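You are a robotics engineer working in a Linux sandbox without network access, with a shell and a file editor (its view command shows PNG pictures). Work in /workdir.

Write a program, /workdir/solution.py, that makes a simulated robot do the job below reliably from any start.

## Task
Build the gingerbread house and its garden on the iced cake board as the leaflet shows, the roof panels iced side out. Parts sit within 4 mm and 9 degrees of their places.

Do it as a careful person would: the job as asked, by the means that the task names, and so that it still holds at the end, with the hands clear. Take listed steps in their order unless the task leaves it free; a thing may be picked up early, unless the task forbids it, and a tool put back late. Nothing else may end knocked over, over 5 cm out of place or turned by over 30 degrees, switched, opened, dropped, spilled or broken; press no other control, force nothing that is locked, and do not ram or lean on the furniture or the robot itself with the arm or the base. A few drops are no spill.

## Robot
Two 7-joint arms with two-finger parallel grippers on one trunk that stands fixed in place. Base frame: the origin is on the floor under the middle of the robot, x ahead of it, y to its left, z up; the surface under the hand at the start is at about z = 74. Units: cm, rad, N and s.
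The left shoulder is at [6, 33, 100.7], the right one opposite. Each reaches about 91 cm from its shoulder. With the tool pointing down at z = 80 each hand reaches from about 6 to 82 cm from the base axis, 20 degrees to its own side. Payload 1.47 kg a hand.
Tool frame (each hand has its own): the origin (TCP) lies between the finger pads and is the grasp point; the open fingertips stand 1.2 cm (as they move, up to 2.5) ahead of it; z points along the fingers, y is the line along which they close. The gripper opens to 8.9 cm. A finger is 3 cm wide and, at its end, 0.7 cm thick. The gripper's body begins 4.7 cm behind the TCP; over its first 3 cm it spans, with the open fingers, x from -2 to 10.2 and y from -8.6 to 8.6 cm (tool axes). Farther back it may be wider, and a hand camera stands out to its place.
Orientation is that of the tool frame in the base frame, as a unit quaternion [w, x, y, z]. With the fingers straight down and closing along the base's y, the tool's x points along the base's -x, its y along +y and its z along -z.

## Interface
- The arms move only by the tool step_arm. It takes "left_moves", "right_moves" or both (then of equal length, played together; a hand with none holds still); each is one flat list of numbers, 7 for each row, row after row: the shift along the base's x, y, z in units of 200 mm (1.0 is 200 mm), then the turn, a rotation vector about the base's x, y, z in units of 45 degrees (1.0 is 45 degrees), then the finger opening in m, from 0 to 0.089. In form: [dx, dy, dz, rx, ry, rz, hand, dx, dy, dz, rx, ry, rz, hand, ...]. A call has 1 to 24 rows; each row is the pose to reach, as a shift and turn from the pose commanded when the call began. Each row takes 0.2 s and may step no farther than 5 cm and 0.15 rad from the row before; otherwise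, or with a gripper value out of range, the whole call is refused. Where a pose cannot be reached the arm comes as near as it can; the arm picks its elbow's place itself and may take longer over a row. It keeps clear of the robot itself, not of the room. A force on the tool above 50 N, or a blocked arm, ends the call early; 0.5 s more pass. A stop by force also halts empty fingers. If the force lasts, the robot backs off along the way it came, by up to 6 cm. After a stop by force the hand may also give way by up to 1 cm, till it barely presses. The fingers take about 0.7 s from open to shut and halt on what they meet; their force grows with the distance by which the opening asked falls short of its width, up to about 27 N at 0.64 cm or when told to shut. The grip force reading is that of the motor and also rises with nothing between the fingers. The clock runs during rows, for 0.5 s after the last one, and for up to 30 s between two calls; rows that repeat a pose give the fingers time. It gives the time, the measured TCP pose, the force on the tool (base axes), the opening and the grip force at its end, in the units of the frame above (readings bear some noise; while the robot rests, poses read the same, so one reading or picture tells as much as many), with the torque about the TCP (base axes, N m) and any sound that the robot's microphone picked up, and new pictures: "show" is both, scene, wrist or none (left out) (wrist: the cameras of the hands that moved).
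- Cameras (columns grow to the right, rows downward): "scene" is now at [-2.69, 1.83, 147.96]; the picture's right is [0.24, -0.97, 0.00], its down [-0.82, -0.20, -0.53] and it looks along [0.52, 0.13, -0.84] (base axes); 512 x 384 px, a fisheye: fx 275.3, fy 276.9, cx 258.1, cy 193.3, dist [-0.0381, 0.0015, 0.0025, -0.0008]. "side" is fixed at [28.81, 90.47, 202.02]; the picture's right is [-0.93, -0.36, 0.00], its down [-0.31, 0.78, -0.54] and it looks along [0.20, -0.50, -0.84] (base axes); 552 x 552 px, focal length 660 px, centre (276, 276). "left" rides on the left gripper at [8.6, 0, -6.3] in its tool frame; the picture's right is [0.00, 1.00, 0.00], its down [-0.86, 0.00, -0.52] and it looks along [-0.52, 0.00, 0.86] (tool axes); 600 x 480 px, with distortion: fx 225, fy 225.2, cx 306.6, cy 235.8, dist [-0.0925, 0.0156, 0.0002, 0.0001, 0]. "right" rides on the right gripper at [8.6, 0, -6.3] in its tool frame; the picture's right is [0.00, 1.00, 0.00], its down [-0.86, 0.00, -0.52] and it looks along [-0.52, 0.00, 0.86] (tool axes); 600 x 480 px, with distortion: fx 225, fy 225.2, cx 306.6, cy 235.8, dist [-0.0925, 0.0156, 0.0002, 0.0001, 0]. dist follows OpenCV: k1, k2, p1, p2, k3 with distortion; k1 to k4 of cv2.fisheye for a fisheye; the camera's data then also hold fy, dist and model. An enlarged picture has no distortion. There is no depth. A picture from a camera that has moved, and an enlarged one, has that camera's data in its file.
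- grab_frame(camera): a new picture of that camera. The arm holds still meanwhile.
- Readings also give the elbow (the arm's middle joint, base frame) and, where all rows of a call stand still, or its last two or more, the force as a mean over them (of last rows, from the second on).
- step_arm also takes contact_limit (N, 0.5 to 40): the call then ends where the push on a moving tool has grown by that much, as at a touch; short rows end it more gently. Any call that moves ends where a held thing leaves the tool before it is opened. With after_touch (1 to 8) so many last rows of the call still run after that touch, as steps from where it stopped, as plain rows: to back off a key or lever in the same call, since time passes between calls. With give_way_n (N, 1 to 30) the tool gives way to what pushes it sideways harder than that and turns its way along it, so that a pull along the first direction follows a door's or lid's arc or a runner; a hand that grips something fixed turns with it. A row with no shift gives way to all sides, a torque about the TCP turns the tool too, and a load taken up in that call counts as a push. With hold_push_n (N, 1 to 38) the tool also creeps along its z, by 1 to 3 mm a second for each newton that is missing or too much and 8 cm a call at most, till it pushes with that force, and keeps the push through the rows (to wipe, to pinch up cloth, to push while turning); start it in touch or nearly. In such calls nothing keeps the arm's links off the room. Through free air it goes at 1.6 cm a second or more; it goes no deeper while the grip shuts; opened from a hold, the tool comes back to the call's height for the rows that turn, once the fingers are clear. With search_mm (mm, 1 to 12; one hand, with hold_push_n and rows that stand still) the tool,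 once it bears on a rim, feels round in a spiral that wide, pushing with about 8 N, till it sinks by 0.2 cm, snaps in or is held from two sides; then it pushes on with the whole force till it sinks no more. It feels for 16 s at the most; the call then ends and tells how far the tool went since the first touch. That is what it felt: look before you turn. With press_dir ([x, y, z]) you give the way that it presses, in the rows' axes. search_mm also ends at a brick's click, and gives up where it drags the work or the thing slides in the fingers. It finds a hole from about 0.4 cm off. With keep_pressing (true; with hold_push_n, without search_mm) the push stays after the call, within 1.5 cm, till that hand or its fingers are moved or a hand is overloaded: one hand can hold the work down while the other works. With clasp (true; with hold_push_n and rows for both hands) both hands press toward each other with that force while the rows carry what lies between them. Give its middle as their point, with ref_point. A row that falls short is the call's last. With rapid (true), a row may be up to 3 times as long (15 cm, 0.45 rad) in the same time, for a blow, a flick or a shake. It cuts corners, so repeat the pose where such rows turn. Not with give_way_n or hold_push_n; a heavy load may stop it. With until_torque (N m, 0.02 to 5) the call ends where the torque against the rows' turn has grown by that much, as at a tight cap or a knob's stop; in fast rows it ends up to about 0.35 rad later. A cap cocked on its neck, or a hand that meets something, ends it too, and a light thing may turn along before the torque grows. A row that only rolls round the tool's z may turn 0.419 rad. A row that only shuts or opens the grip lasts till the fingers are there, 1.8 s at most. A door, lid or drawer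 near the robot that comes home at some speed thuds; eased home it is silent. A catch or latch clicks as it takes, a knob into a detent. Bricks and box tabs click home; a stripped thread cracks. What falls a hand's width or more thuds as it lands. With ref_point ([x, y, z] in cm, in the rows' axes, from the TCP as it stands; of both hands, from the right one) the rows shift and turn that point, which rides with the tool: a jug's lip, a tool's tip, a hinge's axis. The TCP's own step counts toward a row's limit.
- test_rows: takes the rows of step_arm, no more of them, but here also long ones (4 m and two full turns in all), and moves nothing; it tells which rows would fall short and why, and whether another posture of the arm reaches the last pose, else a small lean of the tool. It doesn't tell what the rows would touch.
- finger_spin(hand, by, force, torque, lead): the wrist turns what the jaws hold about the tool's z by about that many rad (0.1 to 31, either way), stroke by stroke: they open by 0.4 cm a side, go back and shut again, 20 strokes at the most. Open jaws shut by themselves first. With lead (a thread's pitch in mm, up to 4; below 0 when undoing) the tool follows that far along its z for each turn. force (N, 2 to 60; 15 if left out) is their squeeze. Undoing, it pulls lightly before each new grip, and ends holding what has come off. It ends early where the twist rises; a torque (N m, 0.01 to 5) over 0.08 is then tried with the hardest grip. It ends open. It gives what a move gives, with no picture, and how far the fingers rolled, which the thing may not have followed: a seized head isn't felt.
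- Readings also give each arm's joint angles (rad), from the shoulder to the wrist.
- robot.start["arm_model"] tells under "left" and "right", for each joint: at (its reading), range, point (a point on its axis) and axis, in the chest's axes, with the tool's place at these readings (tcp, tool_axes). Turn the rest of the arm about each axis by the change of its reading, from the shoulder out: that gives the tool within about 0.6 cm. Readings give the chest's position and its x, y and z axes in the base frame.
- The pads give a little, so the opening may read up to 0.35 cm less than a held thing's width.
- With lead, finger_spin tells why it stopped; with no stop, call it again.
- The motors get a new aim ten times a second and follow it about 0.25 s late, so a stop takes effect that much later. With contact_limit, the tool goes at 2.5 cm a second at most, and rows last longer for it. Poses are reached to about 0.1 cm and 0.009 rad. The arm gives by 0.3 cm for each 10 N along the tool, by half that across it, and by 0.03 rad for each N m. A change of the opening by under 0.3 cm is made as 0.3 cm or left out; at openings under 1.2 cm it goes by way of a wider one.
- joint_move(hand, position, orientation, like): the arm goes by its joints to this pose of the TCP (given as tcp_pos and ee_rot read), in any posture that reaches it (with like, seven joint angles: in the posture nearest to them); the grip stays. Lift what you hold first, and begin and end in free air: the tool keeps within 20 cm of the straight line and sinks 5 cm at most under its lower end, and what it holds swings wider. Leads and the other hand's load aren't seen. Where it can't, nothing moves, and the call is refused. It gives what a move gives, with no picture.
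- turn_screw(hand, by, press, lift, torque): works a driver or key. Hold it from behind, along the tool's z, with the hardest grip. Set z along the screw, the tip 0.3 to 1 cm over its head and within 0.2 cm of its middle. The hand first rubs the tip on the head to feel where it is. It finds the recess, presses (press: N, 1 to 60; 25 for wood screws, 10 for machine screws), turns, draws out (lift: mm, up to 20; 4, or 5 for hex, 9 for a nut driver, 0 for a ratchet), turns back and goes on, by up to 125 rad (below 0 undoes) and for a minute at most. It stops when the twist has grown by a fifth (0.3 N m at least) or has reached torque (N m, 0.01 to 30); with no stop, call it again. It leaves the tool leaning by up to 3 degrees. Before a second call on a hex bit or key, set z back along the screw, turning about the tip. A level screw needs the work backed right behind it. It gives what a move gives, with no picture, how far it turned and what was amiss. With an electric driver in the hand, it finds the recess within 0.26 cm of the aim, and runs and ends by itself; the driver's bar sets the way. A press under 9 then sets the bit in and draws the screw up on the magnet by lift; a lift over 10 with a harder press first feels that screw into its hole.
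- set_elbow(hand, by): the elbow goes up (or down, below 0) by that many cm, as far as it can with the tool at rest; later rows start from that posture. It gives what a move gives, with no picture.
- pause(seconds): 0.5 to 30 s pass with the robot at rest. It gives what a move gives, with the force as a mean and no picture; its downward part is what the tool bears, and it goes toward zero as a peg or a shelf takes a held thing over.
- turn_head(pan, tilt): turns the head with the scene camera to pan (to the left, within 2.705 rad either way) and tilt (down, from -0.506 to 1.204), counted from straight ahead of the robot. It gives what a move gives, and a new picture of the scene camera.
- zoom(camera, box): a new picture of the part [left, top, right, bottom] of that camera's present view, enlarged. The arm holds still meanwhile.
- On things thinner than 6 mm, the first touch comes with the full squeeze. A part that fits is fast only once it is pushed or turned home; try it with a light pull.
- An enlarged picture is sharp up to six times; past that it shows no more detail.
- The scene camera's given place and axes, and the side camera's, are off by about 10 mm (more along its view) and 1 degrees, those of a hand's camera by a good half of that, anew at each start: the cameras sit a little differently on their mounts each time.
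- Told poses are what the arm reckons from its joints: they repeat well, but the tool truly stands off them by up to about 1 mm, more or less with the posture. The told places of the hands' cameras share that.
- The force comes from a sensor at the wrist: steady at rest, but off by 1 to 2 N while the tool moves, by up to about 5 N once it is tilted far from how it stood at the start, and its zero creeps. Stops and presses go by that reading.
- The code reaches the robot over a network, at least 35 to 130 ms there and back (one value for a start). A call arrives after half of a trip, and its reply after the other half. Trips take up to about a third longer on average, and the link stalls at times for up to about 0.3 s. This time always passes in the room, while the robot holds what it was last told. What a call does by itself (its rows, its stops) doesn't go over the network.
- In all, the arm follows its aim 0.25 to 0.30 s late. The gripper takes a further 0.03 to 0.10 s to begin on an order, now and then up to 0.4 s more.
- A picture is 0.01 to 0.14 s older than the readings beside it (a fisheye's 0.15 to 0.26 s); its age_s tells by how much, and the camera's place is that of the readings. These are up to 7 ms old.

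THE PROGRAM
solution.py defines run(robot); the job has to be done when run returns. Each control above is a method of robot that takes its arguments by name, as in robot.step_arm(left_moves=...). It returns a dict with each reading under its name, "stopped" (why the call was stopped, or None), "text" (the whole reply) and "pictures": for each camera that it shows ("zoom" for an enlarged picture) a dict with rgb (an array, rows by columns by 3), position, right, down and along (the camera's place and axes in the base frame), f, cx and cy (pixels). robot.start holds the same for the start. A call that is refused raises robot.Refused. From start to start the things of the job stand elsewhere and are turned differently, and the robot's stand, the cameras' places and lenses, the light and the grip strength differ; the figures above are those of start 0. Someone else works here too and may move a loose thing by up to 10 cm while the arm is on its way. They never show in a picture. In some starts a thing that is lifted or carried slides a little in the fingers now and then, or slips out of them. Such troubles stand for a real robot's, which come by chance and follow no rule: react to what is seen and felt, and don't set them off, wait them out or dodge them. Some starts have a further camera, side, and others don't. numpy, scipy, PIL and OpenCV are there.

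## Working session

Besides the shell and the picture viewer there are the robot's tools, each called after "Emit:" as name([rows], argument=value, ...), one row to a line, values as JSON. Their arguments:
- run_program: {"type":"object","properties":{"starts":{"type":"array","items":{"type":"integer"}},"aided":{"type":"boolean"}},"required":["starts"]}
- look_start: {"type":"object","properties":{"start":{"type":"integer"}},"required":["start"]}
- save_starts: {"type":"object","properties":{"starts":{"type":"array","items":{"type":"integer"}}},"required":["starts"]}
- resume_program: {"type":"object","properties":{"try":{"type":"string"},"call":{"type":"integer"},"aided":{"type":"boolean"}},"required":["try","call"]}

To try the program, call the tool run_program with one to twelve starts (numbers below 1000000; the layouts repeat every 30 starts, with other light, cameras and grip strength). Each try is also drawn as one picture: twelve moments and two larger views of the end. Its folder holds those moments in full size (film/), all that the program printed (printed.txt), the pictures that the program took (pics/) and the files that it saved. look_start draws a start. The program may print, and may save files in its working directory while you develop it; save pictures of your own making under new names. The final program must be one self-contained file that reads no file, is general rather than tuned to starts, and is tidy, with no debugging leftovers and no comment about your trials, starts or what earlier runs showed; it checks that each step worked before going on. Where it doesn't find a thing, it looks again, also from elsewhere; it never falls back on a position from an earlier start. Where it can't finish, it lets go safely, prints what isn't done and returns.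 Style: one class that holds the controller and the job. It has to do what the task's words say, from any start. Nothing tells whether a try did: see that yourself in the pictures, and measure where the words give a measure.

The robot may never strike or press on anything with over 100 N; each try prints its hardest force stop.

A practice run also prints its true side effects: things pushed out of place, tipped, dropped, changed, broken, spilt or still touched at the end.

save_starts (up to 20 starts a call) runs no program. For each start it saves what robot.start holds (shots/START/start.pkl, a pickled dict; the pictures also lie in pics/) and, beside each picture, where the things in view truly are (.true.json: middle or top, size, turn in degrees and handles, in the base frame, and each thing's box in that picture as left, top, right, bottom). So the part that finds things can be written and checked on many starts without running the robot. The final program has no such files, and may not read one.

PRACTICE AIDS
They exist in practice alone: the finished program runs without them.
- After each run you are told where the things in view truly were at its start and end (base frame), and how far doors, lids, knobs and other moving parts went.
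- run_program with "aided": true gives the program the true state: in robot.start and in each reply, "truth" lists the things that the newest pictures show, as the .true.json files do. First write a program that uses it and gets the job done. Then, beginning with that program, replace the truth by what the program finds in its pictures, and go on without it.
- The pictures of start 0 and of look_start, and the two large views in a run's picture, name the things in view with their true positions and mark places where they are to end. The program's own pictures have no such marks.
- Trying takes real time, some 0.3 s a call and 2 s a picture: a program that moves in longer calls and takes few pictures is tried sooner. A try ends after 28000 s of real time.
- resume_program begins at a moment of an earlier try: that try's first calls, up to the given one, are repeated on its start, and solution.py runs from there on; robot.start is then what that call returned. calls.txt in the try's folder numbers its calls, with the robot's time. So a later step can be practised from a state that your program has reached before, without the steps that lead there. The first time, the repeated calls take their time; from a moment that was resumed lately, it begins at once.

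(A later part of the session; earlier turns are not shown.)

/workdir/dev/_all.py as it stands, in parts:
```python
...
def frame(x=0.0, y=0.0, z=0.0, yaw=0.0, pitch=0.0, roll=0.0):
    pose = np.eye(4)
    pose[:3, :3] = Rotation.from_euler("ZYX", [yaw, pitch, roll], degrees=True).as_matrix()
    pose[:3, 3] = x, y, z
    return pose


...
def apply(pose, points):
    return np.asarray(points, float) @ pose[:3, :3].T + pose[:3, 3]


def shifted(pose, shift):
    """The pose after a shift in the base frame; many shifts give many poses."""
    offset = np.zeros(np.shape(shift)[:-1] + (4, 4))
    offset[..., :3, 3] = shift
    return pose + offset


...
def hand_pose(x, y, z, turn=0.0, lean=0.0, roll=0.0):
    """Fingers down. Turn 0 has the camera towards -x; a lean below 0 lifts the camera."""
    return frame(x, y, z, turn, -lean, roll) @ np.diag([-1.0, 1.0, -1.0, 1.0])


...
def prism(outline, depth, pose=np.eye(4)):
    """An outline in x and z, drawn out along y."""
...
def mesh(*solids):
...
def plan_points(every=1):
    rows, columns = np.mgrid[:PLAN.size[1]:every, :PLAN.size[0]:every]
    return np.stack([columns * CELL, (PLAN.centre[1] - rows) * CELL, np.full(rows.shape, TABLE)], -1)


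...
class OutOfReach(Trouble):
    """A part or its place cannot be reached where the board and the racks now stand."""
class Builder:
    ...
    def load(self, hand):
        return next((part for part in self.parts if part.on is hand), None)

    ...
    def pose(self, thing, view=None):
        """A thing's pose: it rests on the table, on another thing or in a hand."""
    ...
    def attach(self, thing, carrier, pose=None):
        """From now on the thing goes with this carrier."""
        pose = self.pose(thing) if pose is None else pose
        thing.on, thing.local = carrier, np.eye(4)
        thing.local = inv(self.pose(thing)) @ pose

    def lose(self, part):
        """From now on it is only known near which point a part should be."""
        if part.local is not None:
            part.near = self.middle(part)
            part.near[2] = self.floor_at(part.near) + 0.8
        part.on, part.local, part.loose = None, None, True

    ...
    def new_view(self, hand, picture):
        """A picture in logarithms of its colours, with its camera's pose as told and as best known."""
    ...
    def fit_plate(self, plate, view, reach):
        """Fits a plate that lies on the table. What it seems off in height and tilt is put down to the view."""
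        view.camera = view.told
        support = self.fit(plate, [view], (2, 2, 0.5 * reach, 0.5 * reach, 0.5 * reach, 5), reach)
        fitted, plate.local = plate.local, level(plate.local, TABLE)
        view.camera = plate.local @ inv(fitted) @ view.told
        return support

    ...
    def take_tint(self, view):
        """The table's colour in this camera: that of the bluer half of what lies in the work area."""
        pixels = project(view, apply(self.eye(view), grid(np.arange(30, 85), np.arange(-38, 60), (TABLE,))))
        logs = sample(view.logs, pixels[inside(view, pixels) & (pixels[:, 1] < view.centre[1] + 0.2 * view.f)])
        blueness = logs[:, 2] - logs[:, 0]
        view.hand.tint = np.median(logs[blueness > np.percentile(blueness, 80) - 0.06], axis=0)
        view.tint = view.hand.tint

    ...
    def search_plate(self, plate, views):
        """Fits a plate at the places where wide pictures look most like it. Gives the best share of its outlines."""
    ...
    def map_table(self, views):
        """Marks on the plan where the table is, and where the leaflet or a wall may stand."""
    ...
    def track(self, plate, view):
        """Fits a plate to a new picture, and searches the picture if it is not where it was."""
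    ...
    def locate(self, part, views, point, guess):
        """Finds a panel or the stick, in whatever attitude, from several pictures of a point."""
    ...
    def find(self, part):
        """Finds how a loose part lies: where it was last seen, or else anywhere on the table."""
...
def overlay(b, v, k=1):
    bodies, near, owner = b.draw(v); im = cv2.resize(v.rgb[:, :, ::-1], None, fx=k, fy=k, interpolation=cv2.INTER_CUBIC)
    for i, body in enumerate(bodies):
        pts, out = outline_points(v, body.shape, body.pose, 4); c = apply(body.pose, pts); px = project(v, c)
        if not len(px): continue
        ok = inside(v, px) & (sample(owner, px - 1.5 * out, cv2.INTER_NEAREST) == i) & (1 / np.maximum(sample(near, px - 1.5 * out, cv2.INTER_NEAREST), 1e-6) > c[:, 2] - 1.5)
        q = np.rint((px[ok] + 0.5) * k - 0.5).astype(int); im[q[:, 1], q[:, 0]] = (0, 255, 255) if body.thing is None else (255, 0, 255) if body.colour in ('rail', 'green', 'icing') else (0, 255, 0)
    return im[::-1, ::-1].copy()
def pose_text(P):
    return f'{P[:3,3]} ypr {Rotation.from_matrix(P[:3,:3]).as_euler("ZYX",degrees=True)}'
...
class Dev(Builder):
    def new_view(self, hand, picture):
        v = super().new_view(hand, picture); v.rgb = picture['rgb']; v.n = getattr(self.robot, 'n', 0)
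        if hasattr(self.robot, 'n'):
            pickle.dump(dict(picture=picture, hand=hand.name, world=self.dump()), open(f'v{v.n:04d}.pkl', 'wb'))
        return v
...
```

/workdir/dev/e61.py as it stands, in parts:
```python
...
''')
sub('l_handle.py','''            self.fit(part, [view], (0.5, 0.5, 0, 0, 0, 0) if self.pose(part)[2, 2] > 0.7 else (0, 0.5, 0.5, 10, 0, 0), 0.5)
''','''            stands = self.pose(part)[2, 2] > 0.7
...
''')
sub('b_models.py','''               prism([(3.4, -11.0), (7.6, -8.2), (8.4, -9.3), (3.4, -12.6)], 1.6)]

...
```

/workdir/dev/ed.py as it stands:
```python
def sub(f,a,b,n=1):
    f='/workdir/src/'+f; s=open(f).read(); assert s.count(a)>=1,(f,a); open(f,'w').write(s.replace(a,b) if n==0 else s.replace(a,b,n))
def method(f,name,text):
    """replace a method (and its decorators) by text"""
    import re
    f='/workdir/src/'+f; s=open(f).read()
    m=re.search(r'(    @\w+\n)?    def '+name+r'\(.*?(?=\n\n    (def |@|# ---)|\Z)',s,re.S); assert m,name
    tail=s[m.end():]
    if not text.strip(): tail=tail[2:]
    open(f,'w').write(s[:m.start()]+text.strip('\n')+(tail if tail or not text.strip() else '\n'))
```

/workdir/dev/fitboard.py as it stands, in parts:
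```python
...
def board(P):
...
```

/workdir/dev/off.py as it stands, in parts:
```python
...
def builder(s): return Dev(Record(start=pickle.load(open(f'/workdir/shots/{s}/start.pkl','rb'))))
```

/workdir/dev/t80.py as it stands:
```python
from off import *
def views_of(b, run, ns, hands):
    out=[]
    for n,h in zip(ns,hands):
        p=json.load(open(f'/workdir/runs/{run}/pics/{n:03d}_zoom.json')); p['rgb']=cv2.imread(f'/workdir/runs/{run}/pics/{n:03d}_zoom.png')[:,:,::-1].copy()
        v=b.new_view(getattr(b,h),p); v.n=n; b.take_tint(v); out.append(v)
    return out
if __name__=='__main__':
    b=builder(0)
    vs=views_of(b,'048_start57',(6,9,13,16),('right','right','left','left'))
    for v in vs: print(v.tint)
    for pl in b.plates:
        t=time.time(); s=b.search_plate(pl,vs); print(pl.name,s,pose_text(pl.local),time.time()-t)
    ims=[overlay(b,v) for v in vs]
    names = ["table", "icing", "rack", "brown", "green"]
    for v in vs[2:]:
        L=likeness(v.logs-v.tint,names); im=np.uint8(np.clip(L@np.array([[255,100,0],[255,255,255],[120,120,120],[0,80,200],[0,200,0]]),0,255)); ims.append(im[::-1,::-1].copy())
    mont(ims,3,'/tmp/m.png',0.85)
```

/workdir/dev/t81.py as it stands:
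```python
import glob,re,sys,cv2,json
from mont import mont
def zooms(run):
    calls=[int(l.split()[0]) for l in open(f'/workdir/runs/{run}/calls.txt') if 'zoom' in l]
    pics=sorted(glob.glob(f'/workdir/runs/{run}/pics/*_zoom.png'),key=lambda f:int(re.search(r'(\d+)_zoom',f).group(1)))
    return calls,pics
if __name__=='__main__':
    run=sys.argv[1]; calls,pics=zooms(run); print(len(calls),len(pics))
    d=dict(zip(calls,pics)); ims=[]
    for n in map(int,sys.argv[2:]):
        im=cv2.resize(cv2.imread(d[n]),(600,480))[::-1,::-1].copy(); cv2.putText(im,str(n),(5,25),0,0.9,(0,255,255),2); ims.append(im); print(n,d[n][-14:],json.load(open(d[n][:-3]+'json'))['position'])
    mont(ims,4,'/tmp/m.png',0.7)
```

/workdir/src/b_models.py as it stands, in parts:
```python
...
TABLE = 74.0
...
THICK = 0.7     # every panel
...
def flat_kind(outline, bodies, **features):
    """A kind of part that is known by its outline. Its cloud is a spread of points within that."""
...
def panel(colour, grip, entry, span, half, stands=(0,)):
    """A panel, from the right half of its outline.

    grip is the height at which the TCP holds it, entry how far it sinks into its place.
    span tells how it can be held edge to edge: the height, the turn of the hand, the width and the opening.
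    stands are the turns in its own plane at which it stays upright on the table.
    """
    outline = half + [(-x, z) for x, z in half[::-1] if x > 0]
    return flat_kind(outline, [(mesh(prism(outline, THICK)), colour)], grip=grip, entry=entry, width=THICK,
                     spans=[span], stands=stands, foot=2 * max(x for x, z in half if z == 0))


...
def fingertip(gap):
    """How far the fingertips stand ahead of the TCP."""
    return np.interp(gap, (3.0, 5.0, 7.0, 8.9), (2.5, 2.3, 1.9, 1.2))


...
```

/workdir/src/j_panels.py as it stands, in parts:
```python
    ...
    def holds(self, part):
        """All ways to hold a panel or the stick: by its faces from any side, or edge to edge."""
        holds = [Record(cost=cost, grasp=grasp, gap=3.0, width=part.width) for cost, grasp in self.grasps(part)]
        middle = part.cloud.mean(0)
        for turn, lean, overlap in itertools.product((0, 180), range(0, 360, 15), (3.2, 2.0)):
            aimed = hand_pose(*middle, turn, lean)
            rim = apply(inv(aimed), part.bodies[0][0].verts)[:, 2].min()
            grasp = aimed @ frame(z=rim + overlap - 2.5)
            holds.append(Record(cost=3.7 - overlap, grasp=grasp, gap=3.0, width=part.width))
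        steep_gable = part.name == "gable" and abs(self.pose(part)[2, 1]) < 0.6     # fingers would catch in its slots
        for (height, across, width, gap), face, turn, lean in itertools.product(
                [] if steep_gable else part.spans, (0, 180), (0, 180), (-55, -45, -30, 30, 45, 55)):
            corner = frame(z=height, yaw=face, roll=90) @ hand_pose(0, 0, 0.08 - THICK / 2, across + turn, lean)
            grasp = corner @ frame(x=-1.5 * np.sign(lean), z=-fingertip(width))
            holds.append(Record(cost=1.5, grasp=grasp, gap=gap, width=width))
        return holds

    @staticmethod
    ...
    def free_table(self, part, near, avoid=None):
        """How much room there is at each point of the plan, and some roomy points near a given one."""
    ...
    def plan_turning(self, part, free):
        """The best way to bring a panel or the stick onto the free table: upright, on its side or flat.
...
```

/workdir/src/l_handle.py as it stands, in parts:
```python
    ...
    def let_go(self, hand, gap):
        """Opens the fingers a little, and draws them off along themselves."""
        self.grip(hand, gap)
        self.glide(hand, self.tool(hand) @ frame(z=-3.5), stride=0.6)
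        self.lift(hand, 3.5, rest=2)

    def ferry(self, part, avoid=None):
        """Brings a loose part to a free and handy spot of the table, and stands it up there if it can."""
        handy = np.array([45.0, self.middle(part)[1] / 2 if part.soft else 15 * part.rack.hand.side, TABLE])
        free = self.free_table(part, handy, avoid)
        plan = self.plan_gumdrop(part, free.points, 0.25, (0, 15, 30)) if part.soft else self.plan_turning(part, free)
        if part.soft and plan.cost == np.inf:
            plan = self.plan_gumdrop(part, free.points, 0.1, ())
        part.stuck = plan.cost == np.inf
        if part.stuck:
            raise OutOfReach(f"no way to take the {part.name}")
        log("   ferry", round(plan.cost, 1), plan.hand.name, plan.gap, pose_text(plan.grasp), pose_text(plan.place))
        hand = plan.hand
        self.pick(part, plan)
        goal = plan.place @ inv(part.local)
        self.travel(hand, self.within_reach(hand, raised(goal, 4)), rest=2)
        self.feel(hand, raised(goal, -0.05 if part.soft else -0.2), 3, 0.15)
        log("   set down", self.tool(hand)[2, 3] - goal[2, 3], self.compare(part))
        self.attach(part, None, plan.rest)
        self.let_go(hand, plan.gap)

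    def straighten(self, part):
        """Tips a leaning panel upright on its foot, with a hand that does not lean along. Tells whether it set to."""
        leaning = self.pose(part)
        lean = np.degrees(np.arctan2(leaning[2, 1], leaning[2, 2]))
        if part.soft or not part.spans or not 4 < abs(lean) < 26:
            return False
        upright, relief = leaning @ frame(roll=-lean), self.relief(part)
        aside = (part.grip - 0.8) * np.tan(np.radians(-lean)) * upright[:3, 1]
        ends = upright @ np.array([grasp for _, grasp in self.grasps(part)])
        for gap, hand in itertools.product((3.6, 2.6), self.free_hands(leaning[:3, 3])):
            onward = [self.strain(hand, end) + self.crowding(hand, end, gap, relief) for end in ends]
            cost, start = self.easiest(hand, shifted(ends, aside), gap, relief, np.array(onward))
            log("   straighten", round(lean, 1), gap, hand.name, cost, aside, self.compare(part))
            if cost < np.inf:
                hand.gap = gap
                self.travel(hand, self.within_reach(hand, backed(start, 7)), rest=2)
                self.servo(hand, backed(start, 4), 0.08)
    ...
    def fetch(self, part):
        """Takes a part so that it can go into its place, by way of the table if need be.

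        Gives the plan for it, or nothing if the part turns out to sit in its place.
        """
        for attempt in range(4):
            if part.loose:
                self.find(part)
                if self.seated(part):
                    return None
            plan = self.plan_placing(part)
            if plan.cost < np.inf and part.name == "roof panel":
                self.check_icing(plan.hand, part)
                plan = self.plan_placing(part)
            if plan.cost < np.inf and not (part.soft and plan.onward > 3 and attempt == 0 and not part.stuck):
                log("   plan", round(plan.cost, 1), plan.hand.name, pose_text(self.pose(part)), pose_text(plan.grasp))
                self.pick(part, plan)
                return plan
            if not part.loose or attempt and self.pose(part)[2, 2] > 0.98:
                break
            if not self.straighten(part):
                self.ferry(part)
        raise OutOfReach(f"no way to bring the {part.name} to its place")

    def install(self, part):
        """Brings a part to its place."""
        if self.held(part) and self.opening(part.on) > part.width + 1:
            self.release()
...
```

View /tmp/m.png

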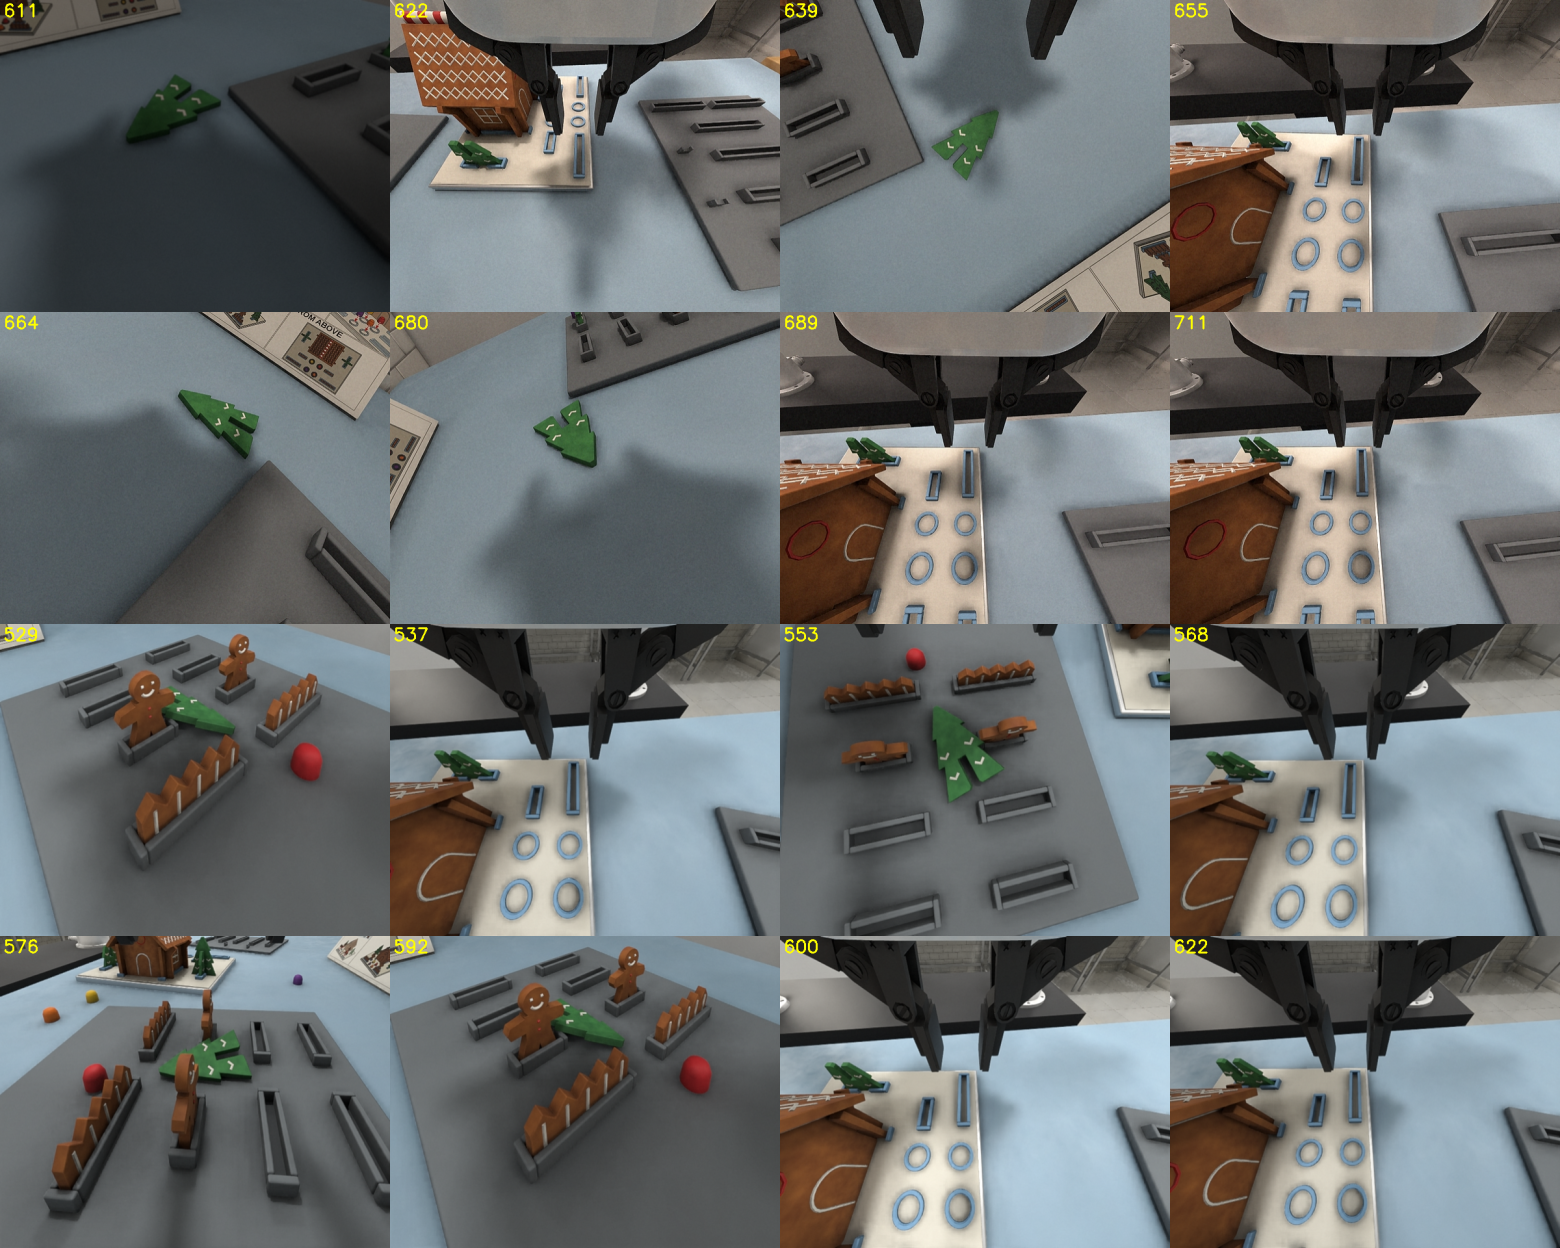

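View /workdir/runs/053_start66/film.png

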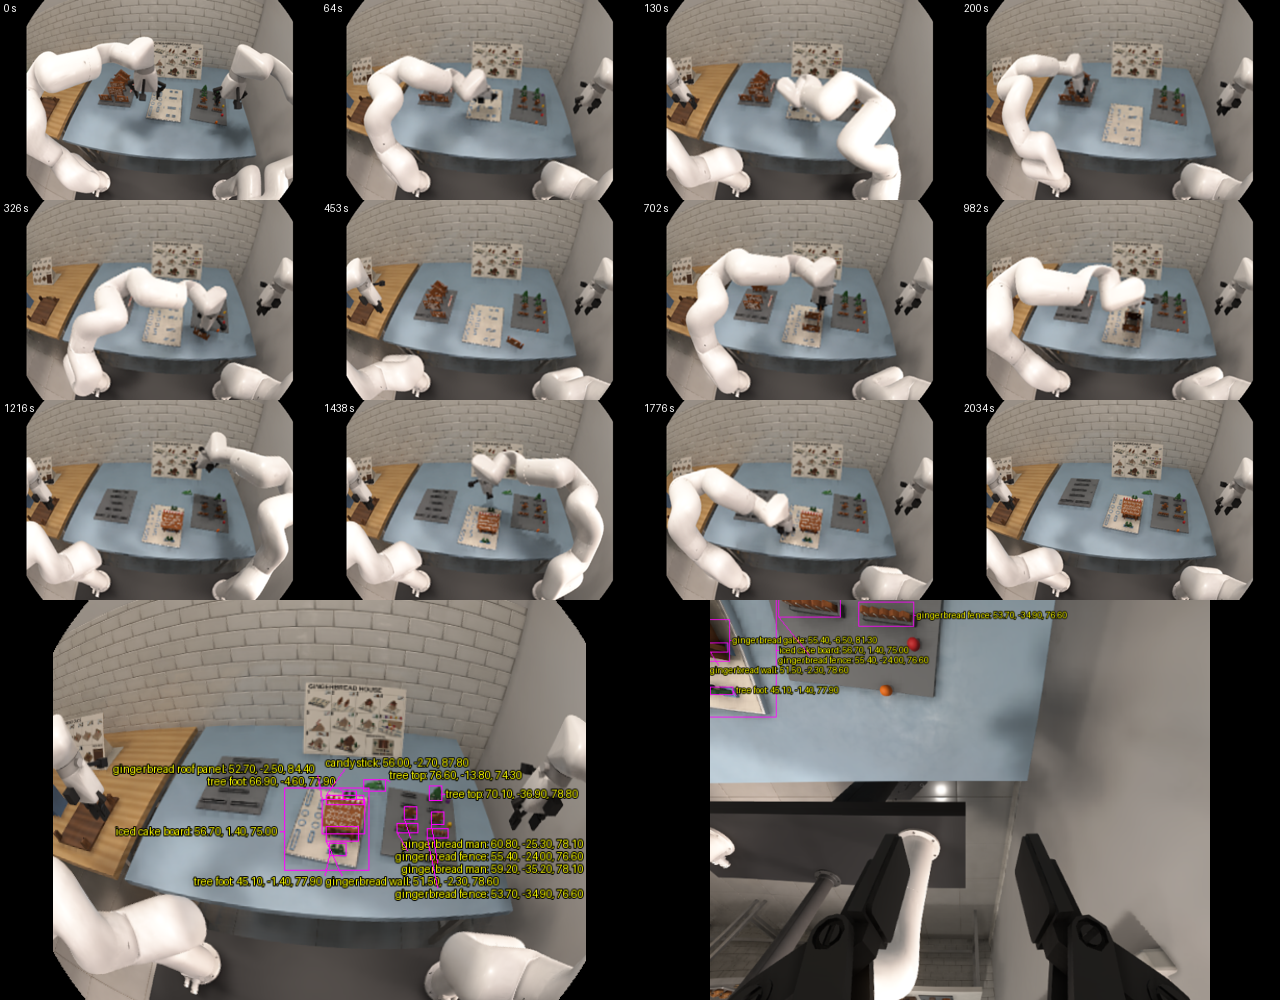

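```bash
cd /workdir/dev && sed -n 100,160p ../src/h_layout.py
```

```text
                    break
            self.drawn.pop()

    def slide(self, plate, goal):
        """Pinches a pair of a plate's rails and draws the plate to a point of the table."""
        for _ in range(4):
            shift = (goal - plate.local[:3, 3]) * (1, 1, 0)
            if norm(shift) < 1.0:
                return
            hand, pinch = self.choose_pinch(plate, shift)
            hand.gap = 3.2
            self.travel(hand, raised(plate.local @ pinch, 7), rest=2)
            before = plate.local
            if not self.track(plate, self.snap(hand)):
                self.inspect(plate, hand)
            if norm((plate.local - before)[:3, 3]) > 1.0:
                continue
            start = plate.local @ pinch
            self.glide(hand, raised(start, 7), raised(start, 5))
            if not self.feel(hand, raised(start, 0.3), 6, 0.3):
                self.feel(hand, raised(start, -0.35), 3, 0.08)
            log("   pinch", self.tool(hand)[2, 3] - start[2, 3], self.state[hand.name + "_contact_force"])
            if self.tool(hand)[2, 3] < start[2, 3] + 0.1 and 1.2 < self.grip(hand, 0) < 1.9:
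                self.attach(plate, hand)
                self.lift(hand, 0.2)
                if plate is self.board and any(part.done for part in self.parts):
                    self.glide(hand, shifted(self.tool(hand), shift), stride=2.5)   # a slow pull rattles the roof
                else:
                    self.feel(hand, shifted(self.tool(hand), shift), 20, 0.5)
                log("   slid", self.state[hand.name + "_contact_force"], self.tool(hand)[2, 3] - start[2, 3])
                self.lift(hand, -0.2)
                self.attach(plate, None)
            self.grip(hand, 2.8)
            self.lift(hand, 7, rest=2)
            if not self.track(plate, self.snap(hand)):
                self.inspect(plate, hand)
        raise Trouble(f"the {plate.name} does not slide")

    def choose_pinch(self, plate, shift):
        """The hand and its pose, in the plate's frame, for a pull that runs near the plate's middle."""
        relief, options = self.relief(), []
        kinds = ("wall", "fence", "man") + (() if plate is self.board else ("roof panel",))
        for part in self.parts:
            if part.name not in kinds or plate is not self.board and part.rack is not plate:
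                continue
            spot, spare = part.place if plate is self.board else part.home, part.foot / 2 - 1.5
            spare = min(spare, 1.2) if plate is self.board else spare
            for along, turn, hand in itertools.product((-spare, -spare / 2, 0, spare / 2, spare), (0, 180), self.hands):
                pinch = spot @ hand_pose(along, 0, 2.68, turn)
                pose = plate.local @ pinch
                lever = abs(np.cross(unit(shift), pose[:3, 3] - plate.local[:3, 3])[2])
                way = shifted(pose, np.outer((0, 0.5, 1, 0, 1), shift) + np.outer((0, 0, 0, 7, 7), (0, 0, 1)))
                twists = self.wrist(hand, way).twist
                cost = lever / 3 + self.strain(hand, way).max() + 0.3 * (hand is not self.busy)
                if cost < np.inf and np.ptp(twists) < 90:
                    options.append((cost + self.crowding(hand, pose, 3.2, relief) / 2, hand, pinch))
        cost, hand, pinch = min(options, key=lambda option: option[0], default=(np.inf, None, None))
        if cost == np.inf:
            raise Trouble(f"no hold on the {plate.name}")
        return hand, pinch
```

```bash
cd /workdir/dev && cp -r ../src src_bak9 && python - <<'E'
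from ed import *
sub('b_models.py','''    return flat_kind(outline, [(mesh(prism(outline, THICK)), colour)], grip=grip, entry=entry, width=THICK,
                     spans=[span], stands=stands,''','''    top = max(z for _, z in half)
    spans = [span] + [(top / 2, 0, top, min(top + 1.4, 8.8))] * (span[1] == 90 and top < 8)
    return flat_kind(outline, [(mesh(prism(outline, THICK)), colour)], grip=grip, entry=entry, width=THICK,
                     spans=spans, stands=stands,''')
sub('b_models.py','''    stands are the turns''','''    A low panel can be held from its top to its foot as well.
    stands are the turns''')
s=open('/workdir/src/j_panels.py').read()
a=s.index('        steep_gable = part.name'); b=s.index('        return holds\n')
s=s[:a]+'''        if part.name == "gable":    # it is held in its slots, where the fingers get caught unless it lies flat
            slants = (30, 45, 55) if abs(self.pose(part)[2, 1]) > 0.6 else ()
        else:
            slants = (0, 9, 18, 30, 45, 55)
        for span, face, turn, slant, sign in itertools.product(part.spans, (0, 180), (0, 180), slants, (-1, 1)):
            height, across, width, gap = span
            bite = {0: 1.5, 9: 1.5, 18: 0.9}.get(slant, 0)    # from the finger's low corner to where it bears
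            if bite or span is part.spans[0]:
                depth = 0.08 - THICK / 2 + bite * np.sin(np.radians(slant))
                touch = frame(z=height, yaw=face, roll=90) @ hand_pose(0, 0, depth, across + turn, sign * slant)
                grasp = touch @ frame(x=(bite - 1.5) * sign, z=-fingertip(width))
                holds.append(Record(cost=1.5, grasp=grasp, gap=gap, width=width))
'''+s[b:]
open('/workdir/src/j_panels.py','w').write(s)
sub('l_handle.py','''    def ferry(self, part, avoid=None):
        """Brings a loose part to a free and handy spot of the table, and stands it up there if it can."""''','''    def ferry(self, part, avoid=None):
        """Brings a part to a free and handy spot of the table, and stands it up there if it can."""''')
sub('l_handle.py','''        self.attach(part, None, plan.rest)
        self.let_go(hand, plan.gap)
''','''        self.attach(part, None, plan.rest)
        part.loose = True
        self.let_go(hand, plan.gap)

    def make_room(self, part):
        """Ferries away the nearest unbuilt part that may keep the hands from another. Tells whether there was one."""
        def room(other):
            return norm((self.middle(other) - middle)[:2]) - (part.size + other.size) / 2

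        middle = self.middle(part)
        others = [other for other in self.parts if not (other is part or other.done or other.local is None)]
        for other in sorted((other for other in others if room(other) < 4), key=room):
            with contextlib.suppress(OutOfReach):
                if other.loose:
                    self.find(other)
                self.ferry(other, norm((plan_points() - middle)[..., :2], axis=-1) < part.size / 2 + 6)
                return True
        return False
''')
sub('l_handle.py','''            if not self.straighten(part):
                self.ferry(part)
''','''            try:
                if not self.straighten(part):
                    self.ferry(part)
            except OutOfReach:
                if not self.make_room(part):
                    raise
''')
sub('l_handle.py','for attempt in range(4):','for attempt in range(7):')
E
cat > t85.py <<'E'
from t80 import *
from t81 import zooms
Dev.quiet=1
run,wide,close,k=[('053_start66',465,(468,471,474),9),('053_start72',383,(420,423,425),10)][int(sys.argv[1])]
calls,pics=zooms(run); d=dict(zip(calls,pics))
def view(b,n,h='right'):
    p=json.load(open(d[n][:-3]+'json')); p['rgb']=cv2.imread(d[n])[:,:,::-1].copy()
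    v=b.new_view(getattr(b,h),p); v.n=n; return v
b=builder(0)
ns=[int(os.path.basename(p).split('_')[0]) for p in pics[:4]]
vs=views_of(b,run,ns,('right','right','left','left'))
for pl in b.plates: b.search_plate(pl,vs)
b.map_table(vs)
for p in b.parts[:k]: p.on,p.local,p.done=b.board,p.place,True
part=b.parts[k]; b.lose(part); part.near=None
w=view(b,wide); b.take_tint(w)
print(b.track(b.plates[2],w), pose_text(b.plates[2].local))
y=np.degrees(np.arctan2(*b.board.local[1::-1,0]))
b.board.local=frame(46,1.5,TABLE,172) if k==9 else frame(49,9.8,TABLE,171)
b.plates[1].local=shifted(b.plates[1].local,(-10,3,0)) if k==9 else b.plates[1].local
cs=[view(b,n) for n in close]
pt=np.array([76.6,-13.8,74.8]) if k==9 else apply(b.plates[2].local,(0.8,1,1.8))
if k==10:
    for v in cs:
        keep=b.plates[2].local; s=b.fit_plate(b.plates[2],v,1.0); v.camera=keep@inv(b.plates[2].local)@v.camera; b.plates[2].local=keep; print(s)
print(b.locate(part,cs,pt,None), pose_text(b.pose(part)))
cv2.imwrite(f'/tmp/o{k}.png',np.hstack([overlay(b,v) for v in cs]))
b.busy=b.right
def plan(part,avoid=None):
    t=time.time(); free=b.free_table(part,np.array([45.,-15,TABLE]),avoid); p=b.plan_turning(part,free)
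    print('PLAN',part.name,p.cost,round(time.time()-t,1),*([p.hand.name,p.width,pose_text(b.pose(part)@p.grasp),pose_text(p.place)] if p.cost<np.inf else [])); return p
p=plan(part)
if p.cost<np.inf:
    b.attach(part,None,p.rest); plan(part)
else:
    def ferry(o,avoid=None):
        p=plan(o,avoid)
        if p.cost==np.inf: raise OutOfReach('x')
        b.attach(o,None,p.rest)
    b.ferry=ferry
    for _ in range(4):
        print(b.make_room(part)); p=plan(part)
        if p.cost<np.inf: break
E
(python t85.py 0 > /tmp/a.txt 2>&1 & python t85.py 1 > /tmp/b.txt 2>&1; wait); grep -v candidate /tmp/a.txt /tmp/b.txt -h; python -c "
import cv2,numpy as np; cv2.imwrite('/tmp/m.png',cv2.resize(np.vstack([cv2.imread('/tmp/o9.png'),cv2.imread('/tmp/o10.png')]),None,fx=.7,fy=.7))"
```

```text
Traceback (most recent call last):
  File "/workdir/dev/t85.py", line 1, in <module>
    from t80 import *
  File "/workdir/dev/t80.py", line 1, in <module>
    from off import *
  File "/workdir/dev/off.py", line 3, in <module>
    open('/workdir/dev/_all.py','w').write(_src); exec(compile(_src,'/workdir/dev/_all.py','exec'))
                                                  ~~~~^^^^^^^^^^^^^^^^^^^^^^^^^^^^^^^^^^^^^^^^^^^^^
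  File "/workdir/dev/_all.py", line 221, in <module>
    "man": panel("brown", 5.6, RAIL, (3.4, 90, 4.6, 6.0),
           ~~~~~^^^^^^^^^^^^^^^^^^^^^^^^^^^^^^^^^^^^^^^^^
  File "/workdir/dev/_all.py", line 185, in panel
    spans = [span] + [(top / 2, 0, top, min(top + 1.4, 8.8))] * (span[1] == 90 and top < 8)
                     ~~~~~~~~~~~~~~~~~~~~~~~~~~~~~~~~~~~~~~~~~^~~~~~~~~~~~~~~~~~~~~~~~~~~~~
TypeError: can't multiply sequence by non-int of type 'numpy.bool'
Traceback (most recent call last):
  File "/workdir/dev/t85.py", line 1, in <module>
    from t80 import *
  File "/workdir/dev/t80.py", line 1, in <module>
    from off import *
  File "/workdir/dev/off.py", line 3, in <module>
    open('/workdir/dev/_all.py','w').write(_src); exec(compile(_src,'/workdir/dev/_all.py','exec'))
                                                  ~~~~^^^^^^^^^^^^^^^^^^^^^^^^^^^^^^^^^^^^^^^^^^^^^
  File "/workdir/dev/_all.py", line 221, in <module>
    "man": panel("brown", 5.6, RAIL, (3.4, 90, 4.6, 6.0),
           ~~~~~^^^^^^^^^^^^^^^^^^^^^^^^^^^^^^^^^^^^^^^^^
  File "/workdir/dev/_all.py", line 185, in panel
    spans = [span] + [(top / 2, 0, top, min(top + 1.4, 8.8))] * (span[1] == 90 and top < 8)
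                     ~~~~~~~~~~~~~~~~~~~~~~~~~~~~~~~~~~~~~~~~~^~~~~~~~~~~~~~~~~~~~~~~~~~~~~
TypeError: can't multiply sequence by non-int of type 'numpy.bool'
[ WARN:0@0.023] global loadsave.cpp:275 findDecoder imread_('/tmp/o9.png'): can't open/read file: check file path/integrity
[ WARN:0@0.024] global loadsave.cpp:275 findDecoder imread_('/tmp/o10.png'): can't open/read file: check file path/integrity
Traceback (most recent call last):
  File "<string>", line 2, in <module>
    import cv2,numpy as np; cv2.imwrite('/tmp/m.png',cv2.resize(np.vstack([cv2.imread('/tmp/o9.png'),cv2.imread('/tmp/o10.png')]),None,fx=.7,fy=.7))
                                                     ~~~~~~~~~~^^^^^^^^^^^^^^^^^^^^^^^^^^^^^^^^^^^^^^^^^^^^^^^^^^^^^^^^^^^^^^^^^^^^^^^^^^^^^^^^^^^^
cv2.error: OpenCV(4.12.0) :-1: error: (-5:Bad argument) in function 'resize'
> Overload resolution failed:
>  - src data type = object is not supported
>  - Expected Ptr<cv::UMat> for argument 'src'
```

View /tmp/m.png

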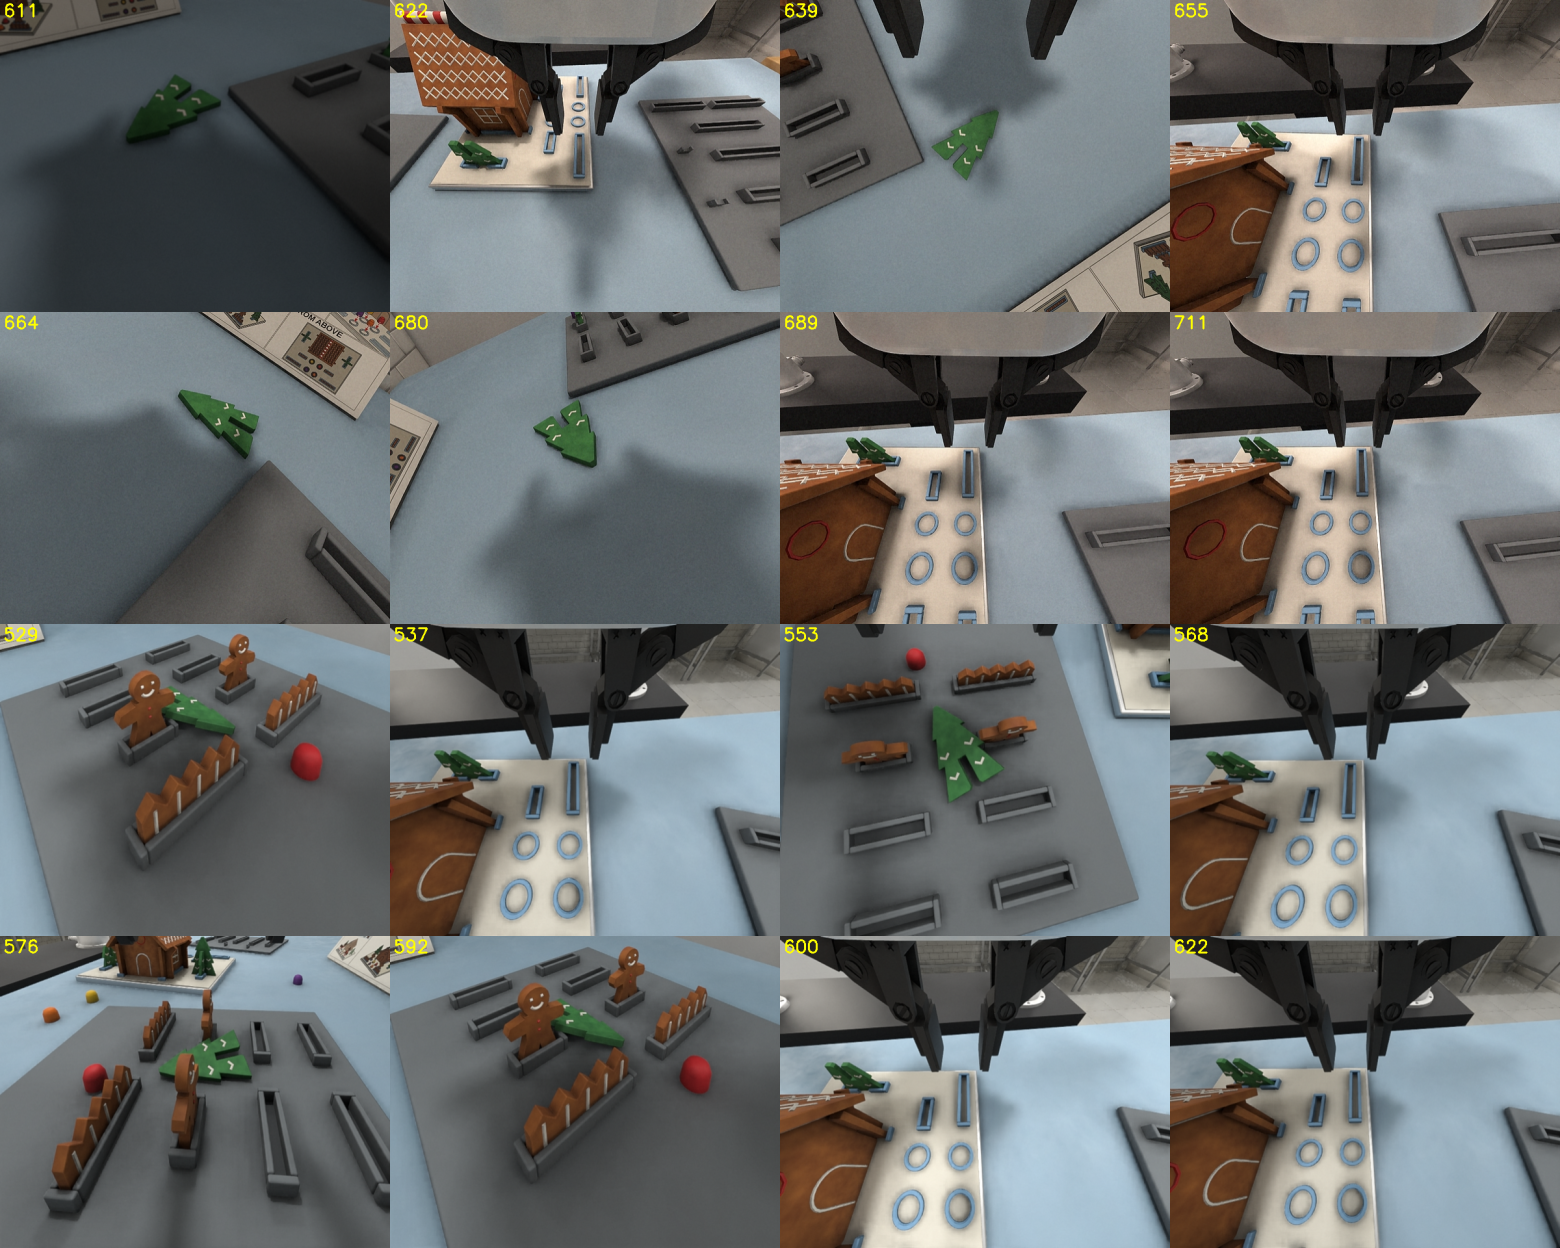

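```bash
cd /workdir/dev; grep -n "span\[1\] == 90" -B14 -A12 src/b_models.py; cat t85.py
```

```text
from t80 import *
from t81 import zooms
Dev.quiet=1
run,wide,close,k=[('053_start66',465,(468,471,474),9),('053_start72',383,(420,423,425),10)][int(sys.argv[1])]
calls,pics=zooms(run); d=dict(zip(calls,pics))
def view(b,n,h='right'):
    p=json.load(open(d[n][:-3]+'json')); p['rgb']=cv2.imread(d[n])[:,:,::-1].copy()
    v=b.new_view(getattr(b,h),p); v.n=n; return v
b=builder(0)
ns=[int(os.path.basename(p).split('_')[0]) for p in pics[:4]]
vs=views_of(b,run,ns,('right','right','left','left'))
for pl in b.plates: b.search_plate(pl,vs)
b.map_table(vs)
for p in b.parts[:k]: p.on,p.local,p.done=b.board,p.place,True
part=b.parts[k]; b.lose(part); part.near=None
w=view(b,wide); b.take_tint(w)
print(b.track(b.plates[2],w), pose_text(b.plates[2].local))
y=np.degrees(np.arctan2(*b.board.local[1::-1,0]))
b.board.local=frame(46,1.5,TABLE,172) if k==9 else frame(49,9.8,TABLE,171)
b.plates[1].local=shifted(b.plates[1].local,(-10,3,0)) if k==9 else b.plates[1].local
cs=[view(b,n) for n in close]
pt=np.array([76.6,-13.8,74.8]) if k==9 else apply(b.plates[2].local,(0.8,1,1.8))
if k==10:
    for v in cs:
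        keep=b.plates[2].local; s=b.fit_plate(b.plates[2],v,1.0); v.camera=keep@inv(b.plates[2].local)@v.camera; b.plates[2].local=keep; print(s)
print(b.locate(part,cs,pt,None), pose_text(b.pose(part)))
cv2.imwrite(f'/tmp/o{k}.png',np.hstack([overlay(b,v) for v in cs]))
b.busy=b.right
def plan(part,avoid=None):
    t=time.time(); free=b.free_table(part,np.array([45.,-15,TABLE]),avoid); p=b.plan_turning(part,free)
    print('PLAN',part.name,p.cost,round(time.time()-t,1),*([p.hand.name,p.width,pose_text(b.pose(part)@p.grasp),pose_text(p.place)] if p.cost<np.inf else [])); return p
p=plan(part)
if p.cost<np.inf:
    b.attach(part,None,p.rest); plan(part)
else:
    def ferry(o,avoid=None):
        p=plan(o,avoid)
        if p.cost==np.inf: raise OutOfReach('x')
        b.attach(o,None,p.rest)
    b.ferry=ferry
    for _ in range(4):
        print(b.make_room(part)); p=plan(part)
        if p.cost<np.inf: breakgrep: src/b_models.py: No such file or directory
```

```bash
cd /workdir; ls; ls dev | head -150 | tr '\n' ' '; cat dev/ed.py; cat dev/build.py; grep -rn "span\[1\] == 90" -B14 -A12 --include=b_models.py . | head -60
```

```text
dev
pics
runs
shots
solution.py
src
start0
_all.py base.py board.pkl build.py cal0.py col.pkl e1.py e2.py e30.py e31.py e32.py e40.py e41.py e60.py e61.py ed.py eng.py fin.py final_v1.py final_v2.py final_v3.py fit0.pkl fit1.pkl fit2.pkl fit3.pkl fit4.pkl fit5.pkl fit6.pkl fit7.pkl fit8.pkl fit9.pkl fitboard.py geo.py gr.py he0.pkl mont.py off.py outl.py p1.py p2.py p3.py p4.py p5.py p6.py p7.py p8.py raw.py s1.py s2.py s3.py s4.py s5.py s6.py s7.py s8.py s9.py show.py src_bak1 src_bak2 src_bak3 src_bak4 src_bak5 src_bak6 src_bak7 src_bak8 src_bak9 t1.py t10.py t11.py t12.py t13.py t14.py t15.py t2.py t20.py t21.py t22.py t23.py t24.py t25.py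 t26.py t27.py t3.py t30.py t31.py t32.py t33.py t34.py t4.py t40.py t41.py t42.py t43.py t44.py t45.py t46.py t5.py t50.py t51.py t52.py t53.py t54.py t55.py t56.py t57.py t6.py t60.py t61.py t62.py t63.py t64.py t7.py t70.py t71.py t72.py t8.py t80.py t81.py t82.py t83.py t84.py t85.py t9.py top.py tr.py w0.pkl w1.pkl w2.pkl w3.pkl w4.pkl w5.pkl w6.pkl w7.pkl w8.pkl w9.pkl def sub(f,a,b,n=1):
    f='/workdir/src/'+f; s=open(f).read(); assert s.count(a)>=1,(f,a); open(f,'w').write(s.replace(a,b) if n==0 else s.replace(a,b,n))
def method(f,name,text):
    """replace a method (and its decorators) by text"""
    import re
    f='/workdir/src/'+f; s=open(f).read()
    m=re.search(r'(    @\w+\n)?    def '+name+r'\(.*?(?=\n\n    (def |@|# ---)|\Z)',s,re.S); assert m,name
    tail=s[m.end():]
    if not text.strip(): tail=tail[2:]
    open(f,'w').write(s[:m.start()]+text.strip('\n')+(tail if tail or not text.strip() else '\n'))
"""build.py SCRIPTFILE [RUN CALL] -> solution.py with the dev harness;  build.py final [OUT]"""
import sys,glob,re
src=''.join(open(f).read() for f in sorted(glob.glob('/workdir/src/[a-y]_*.py')))
dest='/workdir/solution.py'
if sys.argv[1]=='final':
    out=''.join(l for l in src.splitlines(True) if not re.match(r'\s*(log|self\.mark)\(',l)).rstrip()+'\n'
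    assert not re.search(r'\blog\("|self\.mark|self\.compare|pose_text|view\.n\b',out)
    if len(sys.argv)>2: dest=sys.argv[2]
else:
    out=src+open('/workdir/src/z_dev.py').read()+f"\nRESUME={(sys.argv[2],int(sys.argv[3])) if len(sys.argv)>2 else None!r}\n"+open(sys.argv[1]).read()
compile(out,'solution.py','exec'); open(dest,'w').write(out)
./src/b_models.py-40-    cloud = np.insert([point for point in spread if cv2.pointPolygonTest(outline, point, False) > 0], 1, 0, axis=1)
./src/b_models.py-41-    return Record(bodies=bodies, cloud=cloud, area=area, size=norm(high - low), soft=False, **features)
./src/b_models.py-42-
./src/b_models.py-43-
./src/b_models.py-44-def panel(colour, grip, entry, span, half, stands=(0,)):
./src/b_models.py-45-    """A panel, from the right half of its outline.
./src/b_models.py-46-
./src/b_models.py-47-    grip is the height at which the TCP holds it, entry how far it sinks into its place.
./src/b_models.py-48-    span tells how it can be held edge to edge: the height, the turn of the hand, the width and the opening.
./src/b_models.py-49-    A low panel can be held from its top to its foot as well.
./src/b_models.py-50-    stands are the turns in its own plane at which it stays upright on the table.
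./src/b_models.py-51-    """
./src/b_models.py-52-    outline = half + [(-x, z) for x, z in half[::-1] if x > 0]
./src/b_models.py-53-    top = max(z for _, z in half)
./src/b_models.py:54:    spans = [span] + [(top / 2, 0, top, min(top + 1.4, 8.8))] * (span[1] == 90 and top < 8)
./src/b_models.py-55-    return flat_kind(outline, [(mesh(prism(outline, THICK)), colour)], grip=grip, entry=entry, width=THICK,
./src/b_models.py-56-                     spans=spans, stands=stands, foot=2 * max(x for x, z in half if z == 0))
./src/b_models.py-57-
./src/b_models.py-58-
./src/b_models.py-59-def candy_stick():
./src/b_models.py-60-    along = frame(pitch=90)
./src/b_models.py-61-    bands = [lathe([(0.55, x - 0.4), (0.55, x + 0.4)], along) for x in np.arange(-3, 4) * 1.57]
./src/b_models.py-62-    bodies = [(mesh(*bands), "red"), (mesh(lathe([(0.54, -5.5), (0.54, 5.5)], along)), "icing")]
./src/b_models.py-63-    return flat_kind([(5.2, -0.55), (5.2, 0.55), (-5.2, 0.55), (-5.2, -0.55)], bodies,
./src/b_models.py-64-                     grip=2.0, entry=1.0, width=1.1, spans=[], stands=(0,))
./src/b_models.py-65-
./src/b_models.py-66-
```

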